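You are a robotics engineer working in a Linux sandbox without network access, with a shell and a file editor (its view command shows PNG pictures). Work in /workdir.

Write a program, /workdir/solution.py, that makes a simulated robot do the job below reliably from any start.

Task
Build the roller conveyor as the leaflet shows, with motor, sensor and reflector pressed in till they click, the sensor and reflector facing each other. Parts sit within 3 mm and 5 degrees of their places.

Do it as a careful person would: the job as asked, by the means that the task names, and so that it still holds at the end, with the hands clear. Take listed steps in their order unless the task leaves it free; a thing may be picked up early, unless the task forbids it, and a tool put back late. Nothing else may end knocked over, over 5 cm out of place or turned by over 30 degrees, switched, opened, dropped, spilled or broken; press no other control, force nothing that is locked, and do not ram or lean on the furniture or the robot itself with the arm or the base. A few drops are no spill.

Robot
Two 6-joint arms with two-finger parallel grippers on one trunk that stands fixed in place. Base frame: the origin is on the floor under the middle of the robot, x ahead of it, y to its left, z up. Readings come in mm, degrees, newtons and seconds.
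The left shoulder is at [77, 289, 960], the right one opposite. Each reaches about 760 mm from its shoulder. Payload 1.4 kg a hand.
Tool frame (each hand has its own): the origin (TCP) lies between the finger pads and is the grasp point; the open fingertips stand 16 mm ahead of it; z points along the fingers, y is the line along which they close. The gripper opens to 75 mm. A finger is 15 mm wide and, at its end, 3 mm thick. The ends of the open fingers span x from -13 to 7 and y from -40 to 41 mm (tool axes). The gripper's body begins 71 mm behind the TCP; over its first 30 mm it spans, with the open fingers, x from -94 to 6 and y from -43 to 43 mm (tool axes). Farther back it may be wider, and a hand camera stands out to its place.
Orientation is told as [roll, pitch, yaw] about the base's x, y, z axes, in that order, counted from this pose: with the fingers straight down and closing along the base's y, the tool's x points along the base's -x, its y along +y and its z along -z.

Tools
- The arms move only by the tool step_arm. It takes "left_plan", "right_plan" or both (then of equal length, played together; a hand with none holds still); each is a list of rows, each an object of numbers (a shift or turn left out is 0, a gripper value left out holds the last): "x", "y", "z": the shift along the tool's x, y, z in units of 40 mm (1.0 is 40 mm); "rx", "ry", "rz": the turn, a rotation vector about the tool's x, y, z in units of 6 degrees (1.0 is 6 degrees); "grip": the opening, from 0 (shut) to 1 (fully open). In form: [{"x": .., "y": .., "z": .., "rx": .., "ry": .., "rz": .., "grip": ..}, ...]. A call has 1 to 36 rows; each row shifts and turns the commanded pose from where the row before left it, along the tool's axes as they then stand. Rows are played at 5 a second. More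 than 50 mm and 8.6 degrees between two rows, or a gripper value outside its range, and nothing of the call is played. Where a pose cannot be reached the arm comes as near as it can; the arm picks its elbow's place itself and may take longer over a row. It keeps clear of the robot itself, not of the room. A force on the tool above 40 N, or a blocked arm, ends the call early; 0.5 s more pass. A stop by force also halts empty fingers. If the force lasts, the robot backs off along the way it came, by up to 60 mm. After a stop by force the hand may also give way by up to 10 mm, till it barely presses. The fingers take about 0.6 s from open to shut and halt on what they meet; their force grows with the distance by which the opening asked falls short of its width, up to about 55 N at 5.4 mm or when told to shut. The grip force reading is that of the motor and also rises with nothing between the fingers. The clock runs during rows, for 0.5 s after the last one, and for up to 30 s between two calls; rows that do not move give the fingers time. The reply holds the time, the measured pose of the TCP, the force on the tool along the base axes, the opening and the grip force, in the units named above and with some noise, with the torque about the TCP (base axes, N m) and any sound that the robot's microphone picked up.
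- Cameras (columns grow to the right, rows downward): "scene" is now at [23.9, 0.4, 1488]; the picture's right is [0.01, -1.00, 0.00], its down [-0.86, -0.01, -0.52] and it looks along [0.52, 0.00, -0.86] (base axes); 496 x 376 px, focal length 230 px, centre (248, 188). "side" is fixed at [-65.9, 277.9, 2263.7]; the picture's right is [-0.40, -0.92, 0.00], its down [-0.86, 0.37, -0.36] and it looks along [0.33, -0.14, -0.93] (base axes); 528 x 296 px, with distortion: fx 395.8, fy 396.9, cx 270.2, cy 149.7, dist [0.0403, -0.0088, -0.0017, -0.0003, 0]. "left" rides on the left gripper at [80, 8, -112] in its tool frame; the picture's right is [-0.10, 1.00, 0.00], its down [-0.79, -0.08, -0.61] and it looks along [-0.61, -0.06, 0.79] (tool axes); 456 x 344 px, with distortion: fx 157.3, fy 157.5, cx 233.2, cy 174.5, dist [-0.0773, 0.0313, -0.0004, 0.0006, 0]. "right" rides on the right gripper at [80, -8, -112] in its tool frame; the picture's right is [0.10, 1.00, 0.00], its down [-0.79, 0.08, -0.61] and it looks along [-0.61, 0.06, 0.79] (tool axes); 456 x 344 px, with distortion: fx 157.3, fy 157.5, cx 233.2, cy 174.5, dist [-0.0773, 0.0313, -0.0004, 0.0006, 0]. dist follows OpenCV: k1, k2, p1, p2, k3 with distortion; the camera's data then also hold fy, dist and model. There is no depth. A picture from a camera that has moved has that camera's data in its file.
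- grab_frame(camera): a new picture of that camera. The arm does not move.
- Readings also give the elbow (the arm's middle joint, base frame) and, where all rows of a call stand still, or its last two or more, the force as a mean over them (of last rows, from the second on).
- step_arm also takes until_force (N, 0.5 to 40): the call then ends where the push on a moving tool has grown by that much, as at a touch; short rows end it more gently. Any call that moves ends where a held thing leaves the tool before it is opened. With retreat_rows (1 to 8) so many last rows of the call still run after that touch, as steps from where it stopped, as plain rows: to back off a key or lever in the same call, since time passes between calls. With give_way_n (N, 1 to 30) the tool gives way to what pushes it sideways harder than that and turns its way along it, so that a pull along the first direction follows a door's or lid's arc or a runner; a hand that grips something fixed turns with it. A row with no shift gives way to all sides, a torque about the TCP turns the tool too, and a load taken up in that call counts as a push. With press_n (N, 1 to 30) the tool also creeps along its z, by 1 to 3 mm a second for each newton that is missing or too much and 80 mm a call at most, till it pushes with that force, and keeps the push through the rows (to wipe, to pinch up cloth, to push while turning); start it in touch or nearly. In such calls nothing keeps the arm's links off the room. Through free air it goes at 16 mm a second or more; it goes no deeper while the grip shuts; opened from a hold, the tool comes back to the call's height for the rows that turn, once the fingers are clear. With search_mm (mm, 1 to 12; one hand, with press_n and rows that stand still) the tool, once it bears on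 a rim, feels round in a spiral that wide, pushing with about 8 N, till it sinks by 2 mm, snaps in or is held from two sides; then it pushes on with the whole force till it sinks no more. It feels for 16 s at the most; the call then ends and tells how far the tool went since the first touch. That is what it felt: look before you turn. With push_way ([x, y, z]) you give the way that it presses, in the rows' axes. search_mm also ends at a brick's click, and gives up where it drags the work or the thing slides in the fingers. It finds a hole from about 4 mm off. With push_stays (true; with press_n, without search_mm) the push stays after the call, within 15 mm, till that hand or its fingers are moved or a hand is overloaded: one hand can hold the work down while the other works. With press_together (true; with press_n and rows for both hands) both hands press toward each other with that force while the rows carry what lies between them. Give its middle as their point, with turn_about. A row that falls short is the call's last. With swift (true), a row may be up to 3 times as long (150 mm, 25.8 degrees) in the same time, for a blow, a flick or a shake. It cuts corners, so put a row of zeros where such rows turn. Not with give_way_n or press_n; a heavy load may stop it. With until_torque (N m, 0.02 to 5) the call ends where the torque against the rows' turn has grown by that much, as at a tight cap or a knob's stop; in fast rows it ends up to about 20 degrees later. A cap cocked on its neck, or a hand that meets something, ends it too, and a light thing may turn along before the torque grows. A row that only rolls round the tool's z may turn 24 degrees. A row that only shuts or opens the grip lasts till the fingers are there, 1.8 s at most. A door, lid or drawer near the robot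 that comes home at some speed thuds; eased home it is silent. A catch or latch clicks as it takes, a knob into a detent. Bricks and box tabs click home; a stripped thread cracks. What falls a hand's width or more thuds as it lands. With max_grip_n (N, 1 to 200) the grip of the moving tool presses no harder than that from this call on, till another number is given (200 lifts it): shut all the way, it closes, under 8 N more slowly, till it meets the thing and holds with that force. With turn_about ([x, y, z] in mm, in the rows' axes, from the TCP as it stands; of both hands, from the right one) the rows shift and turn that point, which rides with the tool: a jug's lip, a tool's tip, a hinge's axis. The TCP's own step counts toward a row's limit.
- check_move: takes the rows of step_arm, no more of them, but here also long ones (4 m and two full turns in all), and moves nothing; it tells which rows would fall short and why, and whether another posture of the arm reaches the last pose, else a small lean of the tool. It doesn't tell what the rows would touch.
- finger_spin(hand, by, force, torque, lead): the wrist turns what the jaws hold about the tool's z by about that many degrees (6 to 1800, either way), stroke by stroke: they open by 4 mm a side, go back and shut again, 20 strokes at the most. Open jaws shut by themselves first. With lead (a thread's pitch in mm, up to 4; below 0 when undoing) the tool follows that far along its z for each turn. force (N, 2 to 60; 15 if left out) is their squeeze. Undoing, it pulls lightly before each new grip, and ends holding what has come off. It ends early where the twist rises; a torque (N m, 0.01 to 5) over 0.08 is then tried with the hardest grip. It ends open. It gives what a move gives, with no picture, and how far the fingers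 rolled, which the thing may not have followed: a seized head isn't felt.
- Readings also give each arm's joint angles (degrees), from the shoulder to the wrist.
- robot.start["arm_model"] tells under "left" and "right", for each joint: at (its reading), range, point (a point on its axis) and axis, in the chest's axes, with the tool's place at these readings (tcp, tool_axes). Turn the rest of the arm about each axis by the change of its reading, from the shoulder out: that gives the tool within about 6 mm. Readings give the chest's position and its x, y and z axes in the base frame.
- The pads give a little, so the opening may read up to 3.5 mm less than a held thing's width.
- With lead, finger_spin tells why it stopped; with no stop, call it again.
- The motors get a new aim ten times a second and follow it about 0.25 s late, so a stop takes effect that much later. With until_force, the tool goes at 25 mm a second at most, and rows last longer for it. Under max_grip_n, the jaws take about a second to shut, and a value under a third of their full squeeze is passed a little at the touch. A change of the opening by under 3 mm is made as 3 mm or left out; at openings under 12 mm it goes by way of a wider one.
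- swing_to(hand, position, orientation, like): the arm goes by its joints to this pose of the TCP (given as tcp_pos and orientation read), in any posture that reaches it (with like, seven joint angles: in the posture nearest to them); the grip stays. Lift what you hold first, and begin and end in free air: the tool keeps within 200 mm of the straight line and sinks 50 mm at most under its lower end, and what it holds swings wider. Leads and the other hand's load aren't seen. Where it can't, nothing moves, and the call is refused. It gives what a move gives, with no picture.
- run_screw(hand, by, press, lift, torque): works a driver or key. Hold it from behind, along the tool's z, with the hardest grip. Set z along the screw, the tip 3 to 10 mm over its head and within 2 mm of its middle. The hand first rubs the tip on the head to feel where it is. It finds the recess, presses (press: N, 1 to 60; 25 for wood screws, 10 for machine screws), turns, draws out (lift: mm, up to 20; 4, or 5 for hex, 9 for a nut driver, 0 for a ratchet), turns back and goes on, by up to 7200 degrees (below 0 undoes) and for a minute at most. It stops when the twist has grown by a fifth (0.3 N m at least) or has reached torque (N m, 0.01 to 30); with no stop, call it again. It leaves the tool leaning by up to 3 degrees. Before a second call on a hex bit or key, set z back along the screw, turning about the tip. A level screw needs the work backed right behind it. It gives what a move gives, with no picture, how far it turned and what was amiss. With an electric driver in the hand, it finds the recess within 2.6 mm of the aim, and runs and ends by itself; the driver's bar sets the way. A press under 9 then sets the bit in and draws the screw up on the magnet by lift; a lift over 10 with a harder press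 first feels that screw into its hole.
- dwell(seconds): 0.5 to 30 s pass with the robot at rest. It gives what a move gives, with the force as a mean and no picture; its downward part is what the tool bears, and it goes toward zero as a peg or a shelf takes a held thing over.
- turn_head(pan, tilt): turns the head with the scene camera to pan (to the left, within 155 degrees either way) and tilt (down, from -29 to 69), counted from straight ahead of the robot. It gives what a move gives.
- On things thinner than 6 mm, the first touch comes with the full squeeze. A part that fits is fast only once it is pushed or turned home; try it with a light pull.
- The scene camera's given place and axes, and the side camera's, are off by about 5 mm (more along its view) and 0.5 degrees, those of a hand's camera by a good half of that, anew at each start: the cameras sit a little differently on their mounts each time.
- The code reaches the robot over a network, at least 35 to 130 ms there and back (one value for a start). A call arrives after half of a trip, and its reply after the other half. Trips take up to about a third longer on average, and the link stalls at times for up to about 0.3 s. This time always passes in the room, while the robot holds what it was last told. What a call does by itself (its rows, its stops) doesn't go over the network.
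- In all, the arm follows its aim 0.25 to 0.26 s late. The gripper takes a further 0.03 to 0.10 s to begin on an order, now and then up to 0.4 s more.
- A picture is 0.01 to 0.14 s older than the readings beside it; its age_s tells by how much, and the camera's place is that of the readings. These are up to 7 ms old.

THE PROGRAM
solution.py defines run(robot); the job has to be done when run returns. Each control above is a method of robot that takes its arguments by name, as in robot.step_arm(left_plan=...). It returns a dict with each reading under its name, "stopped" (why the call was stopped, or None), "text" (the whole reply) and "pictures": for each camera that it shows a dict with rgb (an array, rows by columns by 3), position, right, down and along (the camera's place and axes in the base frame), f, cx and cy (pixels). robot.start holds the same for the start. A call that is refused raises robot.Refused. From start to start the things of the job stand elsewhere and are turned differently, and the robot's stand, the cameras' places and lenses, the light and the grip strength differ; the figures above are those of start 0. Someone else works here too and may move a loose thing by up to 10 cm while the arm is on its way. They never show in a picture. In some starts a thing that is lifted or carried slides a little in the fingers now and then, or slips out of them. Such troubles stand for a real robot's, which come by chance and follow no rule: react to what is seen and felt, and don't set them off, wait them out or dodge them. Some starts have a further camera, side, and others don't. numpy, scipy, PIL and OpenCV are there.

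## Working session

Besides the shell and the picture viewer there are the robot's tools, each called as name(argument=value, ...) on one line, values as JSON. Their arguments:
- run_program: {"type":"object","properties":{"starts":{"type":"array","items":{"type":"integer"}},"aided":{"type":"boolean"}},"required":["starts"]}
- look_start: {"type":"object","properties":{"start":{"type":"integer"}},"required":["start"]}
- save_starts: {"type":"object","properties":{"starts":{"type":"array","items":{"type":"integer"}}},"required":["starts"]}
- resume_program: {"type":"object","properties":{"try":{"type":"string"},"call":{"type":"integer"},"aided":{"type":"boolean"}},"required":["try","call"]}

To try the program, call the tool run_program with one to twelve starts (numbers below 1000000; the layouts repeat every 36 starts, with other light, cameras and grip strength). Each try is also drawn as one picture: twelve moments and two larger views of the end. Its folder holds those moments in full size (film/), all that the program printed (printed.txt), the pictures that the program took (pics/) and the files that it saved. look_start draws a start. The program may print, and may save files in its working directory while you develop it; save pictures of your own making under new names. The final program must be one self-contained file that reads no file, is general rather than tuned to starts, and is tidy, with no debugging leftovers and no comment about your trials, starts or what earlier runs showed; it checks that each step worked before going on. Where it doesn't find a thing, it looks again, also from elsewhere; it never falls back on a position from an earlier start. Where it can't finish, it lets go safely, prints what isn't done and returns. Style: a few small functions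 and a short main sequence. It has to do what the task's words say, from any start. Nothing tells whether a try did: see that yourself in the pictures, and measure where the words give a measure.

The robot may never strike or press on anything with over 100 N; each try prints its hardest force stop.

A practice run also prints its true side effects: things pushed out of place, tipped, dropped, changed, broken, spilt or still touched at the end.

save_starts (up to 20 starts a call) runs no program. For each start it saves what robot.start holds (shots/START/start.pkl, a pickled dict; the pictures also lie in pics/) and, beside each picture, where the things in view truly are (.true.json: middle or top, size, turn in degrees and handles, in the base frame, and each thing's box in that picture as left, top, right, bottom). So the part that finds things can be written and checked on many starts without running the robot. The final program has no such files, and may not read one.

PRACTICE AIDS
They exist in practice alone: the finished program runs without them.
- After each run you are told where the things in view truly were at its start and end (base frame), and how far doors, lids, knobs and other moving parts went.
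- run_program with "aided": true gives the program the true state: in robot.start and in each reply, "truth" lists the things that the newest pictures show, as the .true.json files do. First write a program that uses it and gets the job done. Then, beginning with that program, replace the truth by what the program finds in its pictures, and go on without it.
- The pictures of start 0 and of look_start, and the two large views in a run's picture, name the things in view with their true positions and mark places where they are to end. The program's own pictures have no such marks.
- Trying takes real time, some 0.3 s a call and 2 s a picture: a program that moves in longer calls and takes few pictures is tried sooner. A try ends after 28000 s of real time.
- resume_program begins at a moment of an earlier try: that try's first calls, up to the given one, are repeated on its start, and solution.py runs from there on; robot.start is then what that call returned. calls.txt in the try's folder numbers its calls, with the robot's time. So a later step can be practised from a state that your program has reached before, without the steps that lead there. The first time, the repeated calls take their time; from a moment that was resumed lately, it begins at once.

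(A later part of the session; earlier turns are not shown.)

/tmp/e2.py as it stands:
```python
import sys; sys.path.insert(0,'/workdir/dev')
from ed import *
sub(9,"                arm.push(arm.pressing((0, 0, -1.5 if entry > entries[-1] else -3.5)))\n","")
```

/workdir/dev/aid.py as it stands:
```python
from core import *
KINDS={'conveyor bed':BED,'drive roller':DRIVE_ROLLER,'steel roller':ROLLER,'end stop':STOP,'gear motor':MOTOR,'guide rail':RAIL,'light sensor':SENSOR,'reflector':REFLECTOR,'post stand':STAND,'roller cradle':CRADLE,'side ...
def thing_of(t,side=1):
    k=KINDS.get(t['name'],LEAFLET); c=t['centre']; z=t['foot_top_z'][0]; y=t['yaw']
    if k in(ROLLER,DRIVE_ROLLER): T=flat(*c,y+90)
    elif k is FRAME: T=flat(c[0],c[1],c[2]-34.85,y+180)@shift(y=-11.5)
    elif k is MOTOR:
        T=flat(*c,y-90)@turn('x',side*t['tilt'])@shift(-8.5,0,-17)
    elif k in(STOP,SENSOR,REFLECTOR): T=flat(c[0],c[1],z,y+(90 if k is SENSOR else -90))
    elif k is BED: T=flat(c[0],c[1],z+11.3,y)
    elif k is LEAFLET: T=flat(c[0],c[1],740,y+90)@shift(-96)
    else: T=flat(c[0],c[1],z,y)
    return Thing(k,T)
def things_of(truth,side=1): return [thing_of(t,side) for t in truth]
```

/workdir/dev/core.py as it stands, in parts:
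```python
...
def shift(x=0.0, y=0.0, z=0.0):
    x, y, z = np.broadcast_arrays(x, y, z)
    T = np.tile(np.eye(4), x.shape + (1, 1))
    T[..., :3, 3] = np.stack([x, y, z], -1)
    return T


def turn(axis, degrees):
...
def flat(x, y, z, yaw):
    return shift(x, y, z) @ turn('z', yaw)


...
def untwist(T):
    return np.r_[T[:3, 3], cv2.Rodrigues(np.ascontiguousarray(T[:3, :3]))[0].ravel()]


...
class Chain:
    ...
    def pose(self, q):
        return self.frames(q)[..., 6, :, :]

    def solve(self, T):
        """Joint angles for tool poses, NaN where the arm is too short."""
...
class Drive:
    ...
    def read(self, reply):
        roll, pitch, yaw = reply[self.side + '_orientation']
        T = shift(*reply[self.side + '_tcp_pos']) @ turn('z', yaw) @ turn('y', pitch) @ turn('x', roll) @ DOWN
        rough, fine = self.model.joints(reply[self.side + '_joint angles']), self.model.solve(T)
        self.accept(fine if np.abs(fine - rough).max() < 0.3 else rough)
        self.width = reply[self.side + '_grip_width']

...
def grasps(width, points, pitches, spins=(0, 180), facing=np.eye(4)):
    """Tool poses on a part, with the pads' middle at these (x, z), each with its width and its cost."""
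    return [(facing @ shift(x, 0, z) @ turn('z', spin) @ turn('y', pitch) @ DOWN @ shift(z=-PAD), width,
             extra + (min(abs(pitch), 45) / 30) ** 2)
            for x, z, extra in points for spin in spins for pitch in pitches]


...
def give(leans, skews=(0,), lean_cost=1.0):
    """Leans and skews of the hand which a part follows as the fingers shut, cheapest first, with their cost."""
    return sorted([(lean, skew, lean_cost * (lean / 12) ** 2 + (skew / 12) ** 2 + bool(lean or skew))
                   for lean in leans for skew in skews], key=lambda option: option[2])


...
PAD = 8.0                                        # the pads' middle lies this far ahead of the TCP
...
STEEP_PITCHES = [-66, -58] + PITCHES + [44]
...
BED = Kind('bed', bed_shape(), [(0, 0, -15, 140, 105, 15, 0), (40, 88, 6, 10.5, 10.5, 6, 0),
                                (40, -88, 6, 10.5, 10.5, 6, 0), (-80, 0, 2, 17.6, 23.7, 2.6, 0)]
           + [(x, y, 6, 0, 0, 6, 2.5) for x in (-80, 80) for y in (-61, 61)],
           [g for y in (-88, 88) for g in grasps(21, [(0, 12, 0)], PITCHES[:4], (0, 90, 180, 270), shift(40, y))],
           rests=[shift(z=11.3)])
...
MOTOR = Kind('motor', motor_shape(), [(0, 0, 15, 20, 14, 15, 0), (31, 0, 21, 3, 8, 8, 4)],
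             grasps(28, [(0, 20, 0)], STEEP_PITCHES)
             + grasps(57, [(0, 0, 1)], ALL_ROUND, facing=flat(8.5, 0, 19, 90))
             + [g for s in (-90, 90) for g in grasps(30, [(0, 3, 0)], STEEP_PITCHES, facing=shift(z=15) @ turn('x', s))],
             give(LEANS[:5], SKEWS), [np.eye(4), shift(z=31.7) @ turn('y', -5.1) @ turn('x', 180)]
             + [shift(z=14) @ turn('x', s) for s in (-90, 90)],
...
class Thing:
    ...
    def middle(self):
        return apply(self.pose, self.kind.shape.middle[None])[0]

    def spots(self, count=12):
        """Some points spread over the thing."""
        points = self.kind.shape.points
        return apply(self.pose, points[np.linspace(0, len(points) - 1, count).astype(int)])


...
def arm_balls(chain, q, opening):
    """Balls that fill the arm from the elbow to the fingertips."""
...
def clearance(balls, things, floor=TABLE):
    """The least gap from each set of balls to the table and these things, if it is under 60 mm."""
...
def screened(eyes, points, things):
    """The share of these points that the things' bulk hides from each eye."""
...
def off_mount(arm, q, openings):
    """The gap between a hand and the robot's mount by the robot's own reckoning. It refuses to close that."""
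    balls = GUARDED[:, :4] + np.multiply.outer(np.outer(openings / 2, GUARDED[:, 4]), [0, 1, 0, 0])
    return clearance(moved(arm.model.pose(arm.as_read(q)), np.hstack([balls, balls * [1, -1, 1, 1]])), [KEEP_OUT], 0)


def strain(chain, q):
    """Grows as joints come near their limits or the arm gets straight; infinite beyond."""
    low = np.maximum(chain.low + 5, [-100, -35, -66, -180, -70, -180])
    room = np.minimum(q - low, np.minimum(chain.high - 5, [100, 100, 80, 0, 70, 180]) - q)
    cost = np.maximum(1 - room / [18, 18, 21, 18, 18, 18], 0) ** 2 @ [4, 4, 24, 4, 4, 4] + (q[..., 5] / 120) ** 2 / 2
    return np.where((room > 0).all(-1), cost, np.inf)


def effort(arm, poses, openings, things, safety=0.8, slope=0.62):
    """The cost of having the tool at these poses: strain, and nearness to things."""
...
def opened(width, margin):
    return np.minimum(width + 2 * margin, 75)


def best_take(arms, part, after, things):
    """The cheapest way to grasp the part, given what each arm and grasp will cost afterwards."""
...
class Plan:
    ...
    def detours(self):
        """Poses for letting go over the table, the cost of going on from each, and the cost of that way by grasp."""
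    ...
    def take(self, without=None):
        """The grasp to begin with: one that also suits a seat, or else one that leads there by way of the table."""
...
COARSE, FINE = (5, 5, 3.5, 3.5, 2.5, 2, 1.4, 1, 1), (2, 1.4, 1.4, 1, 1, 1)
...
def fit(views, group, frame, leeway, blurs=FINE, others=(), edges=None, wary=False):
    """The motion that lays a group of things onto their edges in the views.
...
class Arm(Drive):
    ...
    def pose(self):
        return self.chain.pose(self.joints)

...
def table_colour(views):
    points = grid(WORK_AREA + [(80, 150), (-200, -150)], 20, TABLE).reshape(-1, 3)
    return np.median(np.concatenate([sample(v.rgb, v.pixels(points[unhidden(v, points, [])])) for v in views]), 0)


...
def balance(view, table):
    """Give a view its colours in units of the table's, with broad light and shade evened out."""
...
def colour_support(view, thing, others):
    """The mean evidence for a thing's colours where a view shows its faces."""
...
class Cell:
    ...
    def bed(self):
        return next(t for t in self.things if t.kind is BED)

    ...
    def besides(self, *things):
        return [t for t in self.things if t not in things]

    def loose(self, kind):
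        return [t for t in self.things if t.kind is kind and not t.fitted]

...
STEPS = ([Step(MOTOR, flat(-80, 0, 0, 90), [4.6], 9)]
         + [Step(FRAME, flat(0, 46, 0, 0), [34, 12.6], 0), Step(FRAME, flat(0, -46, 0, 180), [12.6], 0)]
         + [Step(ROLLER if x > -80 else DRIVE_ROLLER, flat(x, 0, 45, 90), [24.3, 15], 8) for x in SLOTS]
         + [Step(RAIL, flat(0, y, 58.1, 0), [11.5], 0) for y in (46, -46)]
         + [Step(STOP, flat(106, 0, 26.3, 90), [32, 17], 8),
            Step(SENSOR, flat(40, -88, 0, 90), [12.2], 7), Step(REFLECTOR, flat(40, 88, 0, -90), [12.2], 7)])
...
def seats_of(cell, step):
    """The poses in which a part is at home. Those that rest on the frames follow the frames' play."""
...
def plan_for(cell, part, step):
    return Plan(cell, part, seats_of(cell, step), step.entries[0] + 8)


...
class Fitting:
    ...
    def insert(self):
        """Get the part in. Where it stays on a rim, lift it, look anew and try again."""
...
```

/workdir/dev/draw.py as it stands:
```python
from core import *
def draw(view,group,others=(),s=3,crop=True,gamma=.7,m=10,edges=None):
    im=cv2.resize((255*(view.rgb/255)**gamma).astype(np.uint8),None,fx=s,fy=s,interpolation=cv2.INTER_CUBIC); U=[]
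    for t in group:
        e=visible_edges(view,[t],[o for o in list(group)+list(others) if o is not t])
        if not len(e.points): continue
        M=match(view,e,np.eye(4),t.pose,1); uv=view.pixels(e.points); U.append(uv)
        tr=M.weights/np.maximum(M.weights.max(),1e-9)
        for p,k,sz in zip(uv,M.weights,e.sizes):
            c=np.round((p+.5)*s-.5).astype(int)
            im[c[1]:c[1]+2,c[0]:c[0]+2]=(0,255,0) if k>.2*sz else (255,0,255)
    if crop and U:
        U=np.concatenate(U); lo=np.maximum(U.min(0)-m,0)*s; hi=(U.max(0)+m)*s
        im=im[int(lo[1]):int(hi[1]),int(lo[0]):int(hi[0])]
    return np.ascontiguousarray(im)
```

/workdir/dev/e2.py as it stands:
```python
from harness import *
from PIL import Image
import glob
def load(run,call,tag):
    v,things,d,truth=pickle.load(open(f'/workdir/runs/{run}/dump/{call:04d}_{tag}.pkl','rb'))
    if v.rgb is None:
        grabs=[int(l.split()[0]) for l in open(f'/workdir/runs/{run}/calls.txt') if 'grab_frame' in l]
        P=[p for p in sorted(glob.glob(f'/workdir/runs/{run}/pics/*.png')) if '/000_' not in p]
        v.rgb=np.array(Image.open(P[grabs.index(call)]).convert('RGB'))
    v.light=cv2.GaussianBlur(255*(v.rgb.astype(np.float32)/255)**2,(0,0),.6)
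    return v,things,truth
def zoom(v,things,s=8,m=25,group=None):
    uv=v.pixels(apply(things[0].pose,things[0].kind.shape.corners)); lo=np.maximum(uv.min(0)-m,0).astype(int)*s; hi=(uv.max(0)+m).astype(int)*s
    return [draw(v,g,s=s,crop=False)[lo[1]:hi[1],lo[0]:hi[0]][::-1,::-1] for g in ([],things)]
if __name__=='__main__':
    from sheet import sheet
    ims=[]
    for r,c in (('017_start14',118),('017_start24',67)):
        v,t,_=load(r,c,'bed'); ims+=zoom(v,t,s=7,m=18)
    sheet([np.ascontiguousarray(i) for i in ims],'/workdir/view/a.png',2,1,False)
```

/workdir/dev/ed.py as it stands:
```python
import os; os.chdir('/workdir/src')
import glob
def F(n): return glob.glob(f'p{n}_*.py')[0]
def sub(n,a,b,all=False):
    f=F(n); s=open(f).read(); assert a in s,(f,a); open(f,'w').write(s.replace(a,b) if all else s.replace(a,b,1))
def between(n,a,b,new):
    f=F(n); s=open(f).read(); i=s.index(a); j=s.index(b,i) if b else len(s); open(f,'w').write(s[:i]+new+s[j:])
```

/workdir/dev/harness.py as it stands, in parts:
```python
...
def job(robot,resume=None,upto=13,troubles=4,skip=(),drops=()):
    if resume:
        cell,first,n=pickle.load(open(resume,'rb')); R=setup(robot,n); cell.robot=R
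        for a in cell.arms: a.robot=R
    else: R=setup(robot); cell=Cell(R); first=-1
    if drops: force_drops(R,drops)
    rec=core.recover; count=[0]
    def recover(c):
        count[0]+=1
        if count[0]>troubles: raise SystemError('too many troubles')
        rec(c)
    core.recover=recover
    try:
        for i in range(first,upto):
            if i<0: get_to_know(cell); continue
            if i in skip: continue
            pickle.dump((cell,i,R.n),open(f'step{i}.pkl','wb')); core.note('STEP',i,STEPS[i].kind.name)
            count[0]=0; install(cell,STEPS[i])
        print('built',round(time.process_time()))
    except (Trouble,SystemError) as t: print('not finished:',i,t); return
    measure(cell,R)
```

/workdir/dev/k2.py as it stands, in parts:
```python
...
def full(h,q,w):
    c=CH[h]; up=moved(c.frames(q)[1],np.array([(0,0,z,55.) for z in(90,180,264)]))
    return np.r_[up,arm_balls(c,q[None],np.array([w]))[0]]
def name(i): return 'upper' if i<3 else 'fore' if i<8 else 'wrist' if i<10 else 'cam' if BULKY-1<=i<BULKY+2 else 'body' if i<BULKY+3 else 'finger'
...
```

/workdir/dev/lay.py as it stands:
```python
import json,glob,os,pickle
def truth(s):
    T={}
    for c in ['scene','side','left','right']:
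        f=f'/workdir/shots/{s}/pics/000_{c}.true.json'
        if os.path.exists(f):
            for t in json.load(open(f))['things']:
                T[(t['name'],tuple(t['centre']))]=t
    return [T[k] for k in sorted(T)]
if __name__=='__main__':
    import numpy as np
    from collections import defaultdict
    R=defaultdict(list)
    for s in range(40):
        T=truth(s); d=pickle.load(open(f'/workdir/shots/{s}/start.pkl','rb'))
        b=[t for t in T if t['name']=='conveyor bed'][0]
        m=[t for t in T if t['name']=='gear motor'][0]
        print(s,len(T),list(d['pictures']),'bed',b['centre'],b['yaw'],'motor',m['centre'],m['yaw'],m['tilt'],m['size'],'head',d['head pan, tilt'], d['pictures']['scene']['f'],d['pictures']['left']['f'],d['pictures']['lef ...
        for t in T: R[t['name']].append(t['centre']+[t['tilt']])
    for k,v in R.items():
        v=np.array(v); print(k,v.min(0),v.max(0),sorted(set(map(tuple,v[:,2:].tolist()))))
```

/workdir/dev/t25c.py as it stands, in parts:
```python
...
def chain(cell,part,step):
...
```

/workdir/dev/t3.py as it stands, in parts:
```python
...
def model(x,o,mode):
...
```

View /workdir/view/a.png

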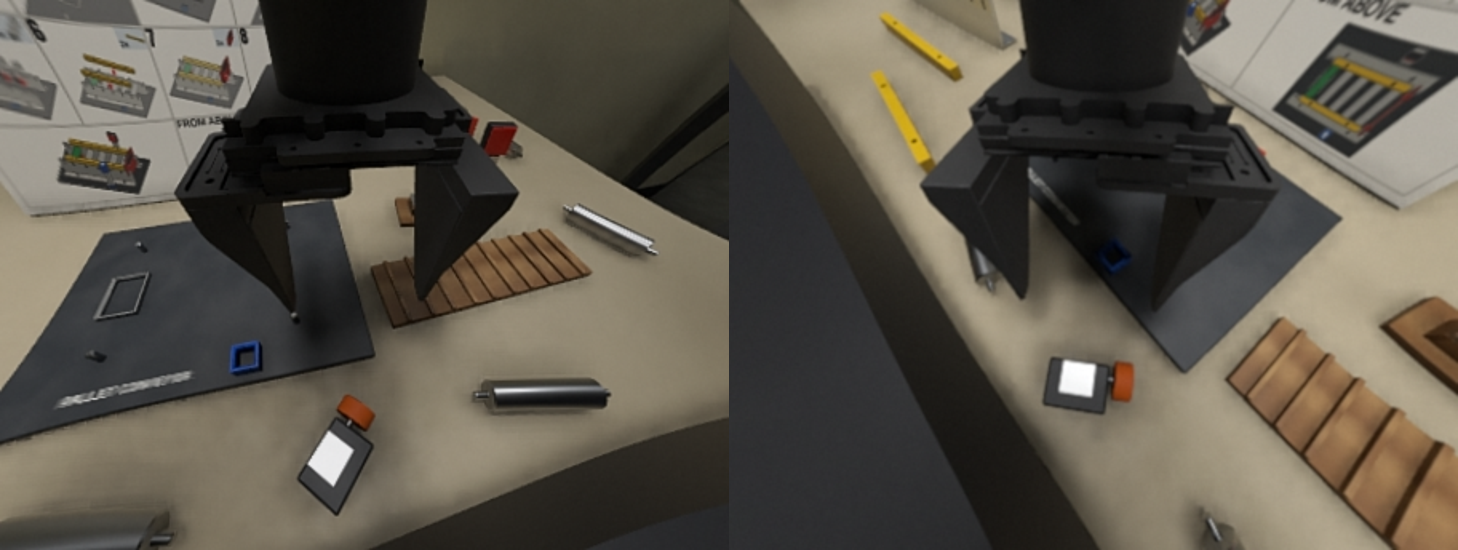

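```bash
cd /workdir/dev; cat > mo4.py <<'EOF'
from e2 import *
import core
core.note=lambda *a,**k:None
cell,_,_=pickle.load(open('/workdir/runs/033_start102/step1.pkl' if 0 else '/workdir/runs/033_start102/step0.pkl','rb'))
truth=pickle.load(open(sorted(glob.glob('/workdir/runs/033_start102/dump/*'))[0],'rb'))[-1] if glob.glob('/workdir/runs/033_start102/dump/*') else None
print([(t.kind.name,t.middle.round()) for t in cell.things])
print([a.chain.base.round(1) for a in cell.arms],[a.model.base.round(1) for a in cell.arms],[a.errors[:6].round(1) for a in cell.arms])
EOF
python mo4.py; grep -i 'motor' ../runs/033_start102/printed.txt | head; python - <<'EOF'
import sys; sys.path.insert(0,'/workdir/dev')
from lay import truth
for s in range(36):
    for t in truth(s):
        if t['centre'][0]<262 : print(s,t['name'],t['centre'],t['yaw'],t.get('tilt'))
EOF
```

```text
[('mount', array([  5.,  -5., 850.])), ('bed', array([363.,  23., 753.])), ('leaflet', array([612.,  52., 872.])), ('guide rail', array([301., 414., 748.])), ('guide rail', array([220., 288., 748.])), ('cradle', array([ 307., -249.,  744.])), ('stand', array([ 407., -254.,  744.])), ('end stop', array([ 584., -343.,  770.])), ('drive roller', array([ 602., -242.,  751.])), ('steel roller', array([ 545., -446.,  751.])), ('sensor', array([ 417., -224.,  800.])), ('side frame', array([514., 447., 775.])), ('steel roller', array([ 317., -427.,  751.]))]
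[array([ 60. , 300.4, 960.1]), array([  60. , -299.6,  960.1])] [array([ 60. , 300.4, 960.1]), array([  60. , -299.6,  960.1])] [array([-0.7,  0.5, -0. ,  1.5,  1.1, -1.2]), array([-0.4,  0.5, -0.1,  3.6, -0.2,  0.7])]
0 steel roller [258.0, -290.0, 751.0] -180.0 0
1 guide rail [231.0, 402.0, 748.0] -79.0 0
1 steel roller [191.0, -189.0, 751.0] 16.0 0
2 guide rail [257.0, 179.0, 748.0] 81.0 0
2 steel roller [248.0, -112.0, 751.0] 176.0 0
5 steel roller [250.0, -277.0, 751.0] 168.0 0
6 drive roller [242.0, -130.0, 751.0] -173.0 0
6 guide rail [192.0, 504.0, 748.0] 82.0 0
6 guide rail [259.0, 358.0, 748.0] 78.0 0
6 steel roller [202.0, 10.0, 751.0] 28.0 0
8 guide rail [257.0, 407.0, 748.0] 95.0 0
8 steel roller [252.0, -107.0, 751.0] 157.0 0
9 drive roller [215.0, -258.0, 751.0] 165.0 0
9 guide rail [197.0, 319.0, 748.0] 90.0 0
9 steel roller [239.0, 10.0, 751.0] 5.0 0
10 steel roller [248.0, -68.0, 751.0] -4.0 0
11 gear motor [239.0, -211.0, 754.0] -76.0 90
13 drive roller [221.0, -46.0, 751.0] 163.0 0
13 guide rail [211.0, 534.0, 748.0] 94.0 0
16 steel roller [241.0, -194.0, 751.0] -19.0 0
18 drive roller [249.0, -69.0, 751.0] 162.0 0
19 steel roller [248.0, 275.0, 751.0] 178.0 0
20 drive roller [204.0, -341.0, 751.0] 28.0 0
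20 guide rail [246.0, 332.0, 748.0] 97.0 0
20 steel roller [227.0, -129.0, 751.0] 159.0 0
22 gear motor [259.0, 145.0, 754.0] -66.0 90
22 guide rail [253.0, 347.0, 748.0] -108.0 0
22 steel roller [242.0, -85.0, 751.0] -7.0 0
26 gear motor [222.0, -107.0, 754.0] -155.0 90
26 guide rail [226.0, 436.0, 748.0] -71.0 0
26 steel roller [204.0, -210.0, 751.0] 34.0 0
29 gear motor [235.0, -165.0, 754.0] -73.0 90
29 steel roller [237.0, 58.0, 751.0] -165.0 0
30 gear motor [204.0, -66.0, 754.0] -29.0 90
30 guide rail [219.0, 295.0, 748.0] -96.0 0
30 steel roller [196.0, -218.0, 751.0] 165.0 0
30 steel roller [203.0, 85.0, 751.0] 163.0 0
32 drive roller [259.0, -163.0, 751.0] -22.0 0
32 gear motor [250.0, 88.0, 754.0] -74.0 90
32 guide rail [259.0, 256.0, 748.0] -73.0 0
34 steel roller [247.0, -286.0, 751.0] -20.0 0
```

```bash
cd /workdir/dev; cat > mo4.py <<'EOF'
from e2 import *
import core
from lay import truth
core.note=lambda *a,**k:None
cell,_,_=pickle.load(open('/workdir/runs/033_start102/step0.pkl','rb'))
T=things_of(truth(30)); tb=next(t for t in T if t.kind is BED); M=cell.bed.pose@inv(tb.pose)
print(untwist(M).round(3))
for t in T:
    if t.kind is MOTOR or t.kind is ROLLER and t.middle[0]<230: t.pose=M@t.pose; cell.things.append(t)
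part=next(t for t in cell.things if t.kind is MOTOR); kind=MOTOR; print(part.middle.round(),part.pose[:3,:3].round(2))
things=cell.things
if __name__=='__main__':
  exact=part.pose@kind.grips; pads=exact@shift(z=PAD); about=flat(*pads[:, :3, 3].T, np.degrees(np.arctan2(pads[:, 0, 1], -pads[:, 1, 1])))
  rows=[]
  for lean,skew,extra in kind.slack:
    tools=about@turn('z',skew)@turn('x',lean)@inv(about)@exact; wide=opened(kind.widths,5+abs(skew)/3+abs(lean)/5)
    for a,arm in enumerate(cell.arms):
        e=effort(arm,tools,wide,things)
        for g in np.flatnonzero(np.isfinite(e)):
            q=arm.chain.solve(tools[g])
            up=arm.chain.solve(shift(z=np.arange(0,161,20))@tools[g]); bk=arm.chain.solve(tools[g]@shift(z=-np.arange(0,101,20)))
            rows.append((e[g],a,g,lean,skew,strain(arm.chain,q),clearance(arm_balls(arm.chain,q[None],wide[g][None]),things)[0],off_mount(arm,q[None],wide[g][None])[0],np.nanmin(off_mount(arm,up,np.full(9,wide[g]))),np.nanmin(off_mount(arm,bk,np.full(6,wide[g]))),*tools[g][:3,2]*100,*q))
  np.set_printoptions(linewidth=200,suppress=True); R=np.array(sorted(rows)); print(len(R)); print(R[:14].round().astype(int))
EOF
python mo4.py
```

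```text
[-8.527e+00 -7.930e-01 -3.400e-02 -2.000e-03  3.000e-03 -1.800e-02]
[197. -69. 753.] [[-0.5   0.   -0.87]
 [-0.87  0.    0.5 ]
 [ 0.    1.    0.  ]]
16
[[   1    1  129  -10    0    0    3   16   13   16  -34  -27  -90   57   52    2  -28    8    7]
 [   2    1  129  -10  -15    0    2   20   13   20  -40  -18  -90   52   50    5  -32   13   -3]
 [   2    0  129  -10  -15    0    2   23   16   23  -40  -18  -90  -52   46   13  -50  -26   97]
 [   4    1  128  -10    0    0    1   11   11   11  -25  -10  -96   56   41   17  -44   10    6]
 [  14    1  127  -20    0    0    0   15   14   15  -30   17  -94   50   33   29  -58   20   11]
 [  20    1  129  -10  -30    0    0   26   17   26  -43   -7  -90   48   48   10  -37   17  -13]
 [  20    0  129  -10  -30    0    0   28   18   28  -43   -7  -90  -53   52    0  -38  -23   82]
 [  22    1  129  -10   15    0    0    1    1    1  -26  -35  -90   61   53    1  -27    4   17]
 [  26    0  108   10   15    0   -1    8    7    8  -31  -71  -63  -54   33   42 -106  -43  -33]
 [  27    0  109   20    0    0   -1   22   13   22  -56  -45  -70  -54   43   14  -60  -47  -57]
 [  27    1  128  -20    0    0   -1   18   13   18  -40   -1  -92   52   43   15  -42   18   13]
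 [  28    0  110   20    0    0   -1   18   13   18  -53  -34  -78  -57   45    8  -52  -40  -57]
 [  40    0  109   10    0    0   -2   13   13   13  -45  -52  -73  -56   37   25  -74  -42  -55]
 [  41    0  109   10  -30    0   -2    7    7    7  -65  -22  -73  -56   50    0  -35  -42  -95]]
```

```bash
cd /workdir/dev; grep -E 'find motor|refresh motor|twins' ../runs/033_start102/notes.txt | head -12 | cut -c1-120; cat >> mo4.py <<'EOF'
  for d in ((0,0,0),(-5,0,0),(-10,0,0),(0,0,-1.5),(0,0,1.5)):
    for flip in (0,1):
      p0=part.pose; part.pose=shift(*d)@p0@MOTOR.twins[2*flip]
      plan=plan_for(cell,part,STEPS[0]); k=plan.take(); print(d,flip,round(k.cost,1),k.grasp,k.arm.side, best_take(cell.arms,part,(0,0),plan.things)[0:3:2], np.isfinite(plan.detours[2]).sum(),plan.detours[2][1,[127,128,129,140,141,142]].round()); part.pose=p0
EOF
python mo4.py | tail -10
```

```text
4 5s find motor 0.80 0.45 [419.5 -303.5 765.1] off [215.6 -237.6 11.1]
4 5s find motor 0.65 0.46 [392.4 -281.0 762.1] off [188.4 -215.0 8.1]
6 16s find motor 0.80 0.47 [397.1 -275.5 765.0] off [193.2 -209.6 11.0]
6 16s find motor 0.65 0.47 [397.1 -275.5 765.0] off [193.2 -209.6 11.0]
8 22s find motor 0.80 0.52 [419.4 -302.3 765.1] off [215.5 -236.4 11.1]
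8 22s find motor 0.65 0.52 [419.4 -302.3 765.1] off [215.5 -236.4 11.1]
76 183s find motor 0.80 0.40 [398.1 -277.4 761.9] off [194.2 -211.4 7.9]
76 183s find motor 0.65 0.40 [398.1 -277.4 761.9] off [194.2 -211.4 7.9]
79 192s twins [0.59 0.35] [0 0] [0.59 0.35]
79 192s find motor 0.70 0.40 [398.1 -277.4 761.9] off [194.2 -211.4 7.9]
79 192s find motor 0.55 0.40 [398.1 -277.4 761.9] off [194.2 -211.4 7.9]
82 201s twins [1.35] [0.36] [1.71]
(0, 0, 0) 0 21.0 129 left (np.float64(4.363134982480281), np.int64(129)) 178 [19. 19. 20. inf inf inf]
(0, 0, 0) 1 20.9 155 right (np.float64(4.363134982480281), np.int64(155)) 178 [inf inf inf 17. 17. 17.]
(-5, 0, 0) 0 21.1 129 left (np.float64(5.6560888709558395), np.int64(129)) 178 [19. 19. 20. inf inf inf]
(-5, 0, 0) 1 22.2 155 right (np.float64(5.656088870955632), np.int64(155)) 178 [inf inf inf 17. 17. 17.]
(-10, 0, 0) 0 30.5 129 right (np.float64(10.175483977677931), np.int64(129)) 178 [19. 19. 20. inf inf inf]
(-10, 0, 0) 1 26.7 155 right (np.float64(10.17548397767774), np.int64(155)) 178 [inf inf inf 17. 17. 17.]
(0, 0, -1.5) 0 25.9 128 right (np.float64(5.999380799323182), np.int64(129)) 178 [19. 19. 20. inf inf inf]
(0, 0, -1.5) 1 22.5 155 right (np.float64(5.9993807993230295), np.int64(155)) 178 [inf inf inf 17. 17. 17.]
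(0, 0, 1.5) 0 19.4 129 left (np.float64(3.4921580802764436), np.int64(129)) 178 [19. 19. 20. inf inf inf]
(0, 0, 1.5) 1 20.0 155 right (np.float64(3.4921580802763694), np.int64(155)) 178 [inf inf inf 17. 17. 17.]
```

```bash
cd /workdir/dev; python - <<'EOF'
s=open('harness.py').read()
s=s.replace("    core.recover=recover\n","""    core.recover=recover
    mr=core.make_room
    def make_room(c,plan,take):
        if take.cost>28: pickle.dump((c,plan.part,R.truth),open(f'dump/{R.n:04d}_take.pkl','wb'))
        return mr(c,plan,take)
    core.make_room=make_room
""")
open('harness.py','w').write(s)
EOF
cat > /workdir/solution.py <<'EOF'
import sys; sys.path.insert(0,'/workdir/dev')
def run(robot):
    from harness import job
    job(robot,resume='/workdir/runs/033_start102/step0.pkl',upto=1,troubles=1)
EOF
sed -n 74,76p ../runs/033_start102/calls.txt | cut -c1-80
```

```text
74 181.5 s grab_frame
75 182.8 s turn_head
76 182.9 s grab_frame
```

resume_program(try="033_start102", call=74, aided=true)

```text
start 102: the program ran to its end; ended at 348 s after 60 calls; force stops 0; side effects: none; picture: runs/034_start102/film.png
truly, at the start (base frame, mm): conveyor bed middle [369.0, 29.0, 752.0], turned -92.0 degrees; side frame middle [387.0, 465.0, 775.0], turned 98.0 degrees; guide rail middle [219.0, 295.0, 748.0], turned -96.0 degrees; side frame middle [515.0, 460.0, 775.0], turned 99.0 degrees; guide rail middle [302.0, 421.0, 748.0], turned -85.0 degrees; drive roller middle [610.0, -232.0, 751.0], turned 27.0 degrees; steel roller middle [329.0, -426.0, 751.0], turned -69.0 degrees; steel roller middle [196.0, -218.0, 751.0], turned 165.0 degrees; steel roller middle [203.0, 85.0, 751.0], turned 163.0 degrees; steel roller middle [557.0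, -441.0, 751.0], turned -90.0 degrees; end stop middle [594.0, -336.0, 770.0], turned -61.0 degrees; gear motor middle [204.0, -66.0, 754.0], turned -29.0 degrees; light sensor middle [423.0, -218.0, 800.0], turned -102.0 degrees; reflector middle [409.0, -281.0, 800.0], turned -102.0 degrees; roller cradle middle [315.0, -245.0, 746.0], turned -90.0 degrees; post stand middle [416.0, -250.0, 749.0], turned -102.0 degrees
truly, at the end (base frame, mm): conveyor bed middle [369.0, 29.0, 752.0], turned -92.0 degrees; side frame middle [387.0, 465.0, 775.0], turned 98.0 degrees; guide rail middle [219.0, 295.0, 748.0], turned -96.0 degrees; side frame middle [515.0, 460.0, 775.0], turned 99.0 degrees; guide rail middle [302.0, 421.0, 748.0], turned -85.0 degrees; drive roller middle [610.0, -232.0, 751.0], turned 27.0 degrees; steel roller middle [329.0, -426.0, 751.0], turned -69.0 degrees; steel roller middle [196.0, -218.0, 751.0], turned 165.0 degrees; steel roller middle [203.0, 85.0, 751.0], turned 163.0 degrees; steel roller middle [557.0, -441.0, 751.0], turned -90.0 degrees; end stop middle [594.0, -336.0, 770.0], turned -61.0 degrees; gear motor middle [204.0, -66.0, 754.0], turned -29.0 degrees; light sensor middle [423.0, -218.0, 800.0], turned -102.0 degrees; reflector middle [409.0, -281.0, 800.0], turned -102.0 degrees; roller cradle middle [315.0, -245.0, 746.0], turned -90.0 degrees; post stand middle [416.0, -250.0, 749.0], turned -102.0 degrees
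not finished: 0 too many troubles
```

```bash
cd /workdir/dev; ls ../runs/034_start102/dump; cat > mo5.py <<'EOF'
from e2 import *
import core
core.note=lambda *a,**k:None
np.set_printoptions(linewidth=200,suppress=True)
for f in sorted(glob.glob('/workdir/runs/034_start102/dump/*take.pkl')):
    cell,part,truth=pickle.load(open(f,'rb'))
    print(part.middle.round(1),part.pose[:3,:3].round(2).tolist(),part.failed)
    print([(t.kind.name[-6:],*t.middle.round().astype(int).tolist()) for t in cell.things])
    plan=plan_for(cell,part,STEPS[0]); k=plan.take(); b=best_take(cell.arms,part,(0,0),plan.things); print(k.cost,k.grasp,b.cost,b.grasp,b.arm.side,len(plan.detours[0]),plan.detours[2][:,b.grasp],plan.seated.min(1))
EOF
python mo5.py
```

```text
0114_take.pkl
0128_take.pkl
[195.7 -72.3 752.3] [[0.66, -0.0, 0.75], [-0.75, 0.0, 0.66], [-0.0, -1.0, -0.0]] []
[('mount', 5, -5, 850), ('bed', 363, 23, 753), ('eaflet', 612, 52, 872), ('e rail', 300, 415, 748), ('e rail', 215, 290, 747), ('cradle', 304, -253, 745), ('stand', 408, -258, 743), ('d stop', 586, -346, 770), ('roller', 600, -245, 752), ('roller', 547, -450, 751), ('sensor', 420, -223, 797), (' frame', 512, 453, 773), ('roller', 318, -435, 750), ('lector', 403, -289, 799), (' frame', 385, 460, 774), ('roller', 198, 79, 751), ('roller', 185, -224, 751), ('motor', 196, -72, 752)]
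74.09760725214718 148 57.89181394470275 148 right 725 [16.28636038 16.20579331] [0.02880808 0.15545864]
[198.4 -71.5 752.1] [[0.66, -0.0, 0.75], [-0.75, 0.0, 0.66], [-0.0, -1.0, -0.0]] [np.int64(148)]
[('mount', 5, -5, 850), ('bed', 363, 23, 753), ('eaflet', 612, 52, 872), ('e rail', 300, 415, 748), ('e rail', 215, 290, 747), ('cradle', 307, -252, 744), ('stand', 408, -258, 743), ('d stop', 586, -346, 770), ('roller', 600, -245, 752), ('roller', 547, -450, 751), ('sensor', 420, -223, 797), (' frame', 512, 453, 773), ('roller', 318, -435, 750), ('lector', 403, -289, 799), (' frame', 385, 460, 774), ('roller', 199, 77, 750), ('roller', 187, -224, 752), ('motor', 198, -72, 752)]
53.05630372087152 142 32.12985204845698 142 right 725 [17.98734285 22.76093843] [0.02880808 0.15545864]
```

```bash
cd /workdir/dev; cat > mo6.py <<'EOF'
from e2 import *
import core
core.note=lambda *a,**k:None
np.set_printoptions(linewidth=200,suppress=True)
cell,part,truth=pickle.load(open('/workdir/runs/034_start102/dump/0114_take.pkl','rb')); things=cell.things; kind=MOTOR
def table(grips,widths,slack,n=10):
  exact=part.pose@grips; pads=exact@shift(z=PAD); about=flat(*pads[:, :3, 3].T, np.degrees(np.arctan2(pads[:, 0, 1], -pads[:, 1, 1])))
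  rows=[]
  for lean,skew,extra in slack:
    tools=about@turn('z',skew)@turn('x',lean)@inv(about)@exact; wide=opened(widths,5+abs(skew)/3+abs(lean)/5)
    for a,arm in enumerate(cell.arms):
        e=effort(arm,tools,wide,things)
        for g in np.flatnonzero(np.isfinite(e)):
            q=arm.chain.solve(tools[g])
            up=arm.chain.solve(shift(z=np.arange(0,161,20))@tools[g]); bk=arm.chain.solve(tools[g]@shift(z=-np.arange(0,101,20)))
            rows.append((e[g],a,g,lean,skew,strain(arm.chain,q),clearance(arm_balls(arm.chain,q[None],wide[g][None]),things)[0],off_mount(arm,q[None],wide[g][None])[0],np.nanmin(off_mount(arm,up,np.full(9,wide[g]))),np.nanmin(off_mount(arm,bk,np.full(6,wide[g]))),*tools[g][:3,2]*100,*q))
  R=np.array(sorted(rows)); print(len(R)); print(R[:n].round().astype(int))
table(kind.grips,kind.widths,kind.slack,6)
print('more lean'); table(kind.grips,kind.widths,give([0,-10,10,-20,20,-30,30],[0,-15,15,-30,30,-45,45]),8)
G=[g for s in (-90, 90) for g in grasps(30, [(x, z, 0) for x in(0,-8,8) for z in (3,6,9)], STEEP_PITCHES, facing=shift(z=15) @ turn('x', s))]
print('higher'); table(np.array([g[0] for g in G]),np.array([g[1] for g in G]),kind.slack,8)
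EOF
python mo6.py
```

```text
1
[[ 51   1 148 -20   0   0  -2   3   2   3 -63  34 -70  44  36  31 -48  43  87]]
more lean
1
[[ 51   1 148 -20   0   0  -2   3   2   3 -63  34 -70  44  36  31 -48  43  87]]
higher
90
[[  1   1 452  20   0   0   3  19   9  19 -50  10 -86  37  38  31 -47  23 -86]
 [  1   1 453   0  30   0   3  30  15  30 -53  18 -83  36  42  26 -47  28 -50]
 [  1   1 296  20   0   0   3  13   4  13 -50  10 -86  39  38  32 -47  24 -87]
 [  1   1 452  10   0   0   3  16  11  16 -39  20 -90  37  31  41 -59  24 -85]
 [  1   1 453   0  15   0   3  23  12  23 -46  31 -83  33  37  37 -59  31 -63]
 [  1   1 453   0   0   0   3  17  12  17 -37  42 -83  31  32  48 -72  34 -78]
 [  2   1 426  10   0   0   2  16  11  16 -39  20 -90  37  32  41 -60  24 -85]
 [  2   1 453  10  15   0   2  24  11  24 -55  19 -82  35  42  29 -47  28 -66]]
```

```bash
cd /workdir/dev; cat > sc1.py <<'EOF'
from e2 import *
import core
core.note=lambda *a,**k:None
np.set_printoptions(linewidth=200,suppress=True)
for i in (1,2,6,8,10,11):
    cell,_,_=pickle.load(open(f'/workdir/runs/033_start88/step{i}.pkl','rb')); st=STEPS[i]; part=cell.loose(st.kind)[0]; seats=seats_of(cell,st); things=cell.besides(part)
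    P=Thing(st.kind,seats[0]).spots(); g=st.kind.grips; n=20 if i!=11 else 26
    print(st.kind.name,(100*screened((seats[0]@g@cell.arms[0].mount)[:n,:3,3],P,things)).round().astype(int))
EOF
python sc1.py; grep -h ' take steel\| take drive' ../runs/033_start*/notes.txt | awk '{print $(NF-1)%10}' | sort | uniq -c | tr '\n' ';'; sed -n 668,735p ../runs/033_start89/notes.txt | grep -v nudge | grep -v ' view ' | cut -c1-140
```

```text
side frame [0 0 0 0 0 0 0 0 0 0 0 0 0 0 0 0 0 0 0 0]
side frame [0 0 0 0 0 0 0 0 0 0 0 0 0 0 0 0 0 0 0 0]
steel roller [92 58 50 42 42 33 25 17 17 17 92 50 42 25 17  8  8  8 17 17]
guide rail [8 8 0 0 0 0 0 0 0 0 8 8 0 0 0 0 0 0 0 0]
end stop [33 25 17  8  8  8  0  0  0  0 58 58 33 17 17 17 17 17 17  0]
sensor [ 17  17  17   8   8   8   8   8   8   8   8   8   8 100  58  58  50  42  42  42  25   8   8   8   8   8]
      1 0;      5 1;      1 2;      3 3;      9 4;     13 5;     26 6;      1 7;576 1170s refresh steel roller 1.00 0.82 2.88 off [8.8 -9.6 -1.8]
576 1170s twins [0.82] [0] [2.42]
578 1172s close 30 0.74 92.69 [-1.2 -0.6 -1.5 -0.2 -0.1 0.3]
578 1172s close 30 0.58 184.99 [2.0 -1.6 -2.1 -0.1 0.1 -0.3]
581 1176s close 0 0.45 86.38 [-1.5 0.8 -1.6 0.3 0.0 -1.3]
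581 1176s close 0 0.50 270.72 [1.2 -1.1 -0.6 -0.0 0.1 -0.6]
581 1176s twins [0.50] [0] [2.92]
582 1178s gripped 21.10 22 [-2.2 -0.8 -4.3 0.1 1.3 -0.5]
584 1180s load 0.26 0 [0.1 0.2 0.9 -0.0 0.5 -0.0] 21.10
586 1192s watch 3.63 323.16 101.66
589 1202s bed [-1.7 8.7 44.9 0.5 0.3 -0.8] true [45.0 17.3 90.7] err [-3.8 -16.2 0.1]
590 1202s load 0.45 0 [3.9 0.1 -0.1 0.0 -0.1 0.1] 21.10
590 1202s both [-5.7 8.9 44.9 0.5 0.2 -0.8] true [45.0 17.3 90.7] err [-3.7 -12.4 0.1]
590 1202s easiest [0.1 0.1]
592 1205s bed [-2.4 1.9 35.3 -1.4 7.7 -1.4] true [39.1 13.6 81.7] err [-2.9 -11.9 -1.6]
594 1207s bed [-3.3 3.6 34.8 -1.0 7.9 -1.4] true [41.5 15.1 81.7] err [-3.5 -12.5 -1.8]
596 1208s bed [-3.2 3.6 35.0 -1.0 7.9 -1.4] true [41.5 15.1 81.7] err [-3.6 -12.5 -1.6]
598 1209s bed [-4.3 5.5 34.5 -0.5 8.2 -1.4] true [42.6 15.8 81.7] err [-2.8 -12.2 -1.8]
598 1209s aimed [0.4 1.4 3.3 0.8 -0.1 -0.1] [0.2 0.2 1.0] 4
599 1211s dipped 30.30 [-6.6 7.3 17.7 1.1 9.0 -1.3]
600 1212s leant [0.4 4.5 16.4 0.7 8.6 -1.5]
601 1220s leant [2.4 5.0 21.7 0.5 0.3 -0.2]
603 1222s bed [3.3 4.5 22.0 0.2 0.2 -0.3] true [43.0 8.5 67.7] err [-2.0 -12.5 -0.2]
605 1229s bed [-0.6 3.6 8.8 0.6 2.1 -0.9] true [41.8 11.9 60.7] err [0.8 -12.0 -6.4]
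605 1229s rubbed 24.30 [-0.6 3.6 8.8 0.6 2.1 -0.9]
608 1233s bed [-0.9 3.8 6.9 0.8 2.1 -0.9] true [41.8 11.9 60.7] err [1.3 -11.7 -8.3]
609 1233s centre [0.2 -3.0] [-1.7 -2.9] 0.23
612 1236s bed [-0.8 3.9 7.0 0.7 2.1 -0.7] true [41.8 11.9 60.7] err [1.3 -11.8 -8.1]
613 1236s centre [0.1 -3.0] [-2.0 -2.3] 0.25
616 1238s bed [-1.0 4.2 7.4 0.7 1.8 -0.3] true [41.8 11.9 60.7] err [1.5 -11.6 -7.7]
617 1238s centre [0.3 -3.3] [-0.7 -4.0] 0.20
620 1241s bed [-1.1 4.1 7.4 0.7 1.8 -0.4] true [41.8 11.9 60.7] err [1.4 -11.5 -7.7]
621 1241s centre [0.4 -3.2] [-0.7 -3.4] 0.16
622 1241s bed [-1.2 4.0 7.4 0.7 1.9 -0.4] true [41.8 11.9 60.7] err [1.4 -11.5 -7.7]
623 1241s load 0.41 4 [2.4 -0.0 -4.0 -0.0 9.0 0.0] 20.40
623 1241s both [-3.8 3.9 15.8 0.7 10.9 -0.4] true [41.8 11.9 60.7] err [-0.2 -8.7 0.5]
623 1241s seated 8.01 9.74 16.24 25.98
625 1244s watch 6.58 323.15 105.91
628 1249s bed [-5.1 7.4 40.6 1.3 11.1 -0.6] true [41.0 13.1 85.7] err [-0.2 -8.6 0.6]
629 1249s load 0.57 0 [2.3 0.0 0.2 -0.0 0.6 -0.1] 20.40
629 1249s both [-7.4 7.5 40.7 1.3 11.7 -0.5] true [41.0 13.1 85.7] err [-0.2 -6.3 0.7]
```

```bash
cd /workdir/dev; grep -n "def colour_support" -A22 ../src/p7_find.py; cat > ax1.py <<'EOF'
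from e2 import *
import core,re
core.note=lambda *a,**k:None
np.set_printoptions(linewidth=200,suppress=True)
def scores(run,call):
    v0,th,_=load(run,call,'load'); v1,th1,_=load(run,call,'both'); part=th1[0]; others=th1[1:]; p0=part.pose; out=[]
    for v in (v0,v1): v.tones=None
    for x in (-20,-10,0,10,20):
        part.pose=p0@shift(x); f=fit([v0,v1],[part],part.pose,(3,.7,3,.7,3,.7),COARSE[1:]+FINE[-1:],others,wary=True); part.pose=f.motion@part.pose
        out.append(((inv(p0)@part.pose)[0,3],f.quality,*[sup(v,part,others) for v in (v0,v1)]))
    return np.array(out)
def sup(v,part,others):
    if v.tones is None: balance(v,v.__dict__.get('table',None) if 0 else table_colour([v]))
    return colour_support(v,part,others)
print(scores('033_start89',590).round(2)); print(scores('033_start89',629).round(2))
EOF
python ax1.py; grep -n "def balance" -A8 ../src/p7_find.py
```

```text
155:def colour_support(view, thing, others):
156-    """The mean evidence for a thing's colours where a view shows its faces."""
157-    (pixels, areas), colours = shown_patches(view, thing, others), thing.kind.shape.colours
158-    if thing.kind in ROLLERS:
159-        body = areas * (np.abs(thing.kind.shape.patches[:, 0]) < 40)
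160-        if body.sum() > 100 and (evidence(view, pixels, 'green') @ body > 0.19 * body.sum()) != (thing.kind is DRIVE_ROLLER):
161-            return -0.6
162-    support = {c: evidence(view, pixels[colours == c], c) @ areas[colours == c] / (areas[colours == c].sum() + 1)
163-               for c in np.unique(colours)}
164-    mean = np.average([0.35, *support.values()], weights=[0.7] + [COLOURS[colour][4] for colour in support]) - 0.35
165-    return max(mean, -0.15) if thing.kind is FRAME else mean      # a frame may mirror the table
166-
167-
168-def marking_support(view, thing, others):
169-    """How the red light from a thing's faces correlates with its marking."""
170-    if not thing.kind.marking:
171-        return 0
172-    (pixels, areas), colours = shown_patches(view, thing, others), thing.kind.shape.colours
173-    spread = np.cov(colours == thing.kind.marking[0], np.log(sample(view.light, pixels)[:, 0] + 2),
174-                    aweights=areas * np.isin(colours, thing.kind.marking))
175-    return spread[0, 1] / np.sqrt((spread[0, 0] + 0.002) * (spread[1, 1] + 0.05))
176-
177-
[[-15.08   0.4   -0.08   0.09]
 [-10.3    0.41  -0.09   0.09]
 [ -1.91   0.44  -0.06   0.08]
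 [  9.37   0.42  -0.06   0.06]
 [ 19.33   0.42  -0.07   0.07]]
[[-19.39   0.46  -0.03   0.04]
 [ -6.61   0.64   0.01   0.03]
 [ -3.27   0.66   0.07   0.02]
 [  5.87   0.5    0.19   0.03]
 [ 19.22   0.39   0.16   0.05]]
33:def balance(view, table):
34-    """Give a view its colours in units of the table's, with broad light and shade evened out."""
35-    rgb = np.float32(view.rgb / table)
36-    grey = rgb.mean(2) + 1e-3
37-    bare = likeness(rgb / grey[..., None], 'table') * view.mask * np.minimum(grey, 1) ** 4
38-    shade = cv2.blur(bare * grey + 0.01, (41, 41)) / cv2.blur(bare + 0.01, (41, 41))
39-    view.tones = rgb / shade[..., None]
40-
41-
```

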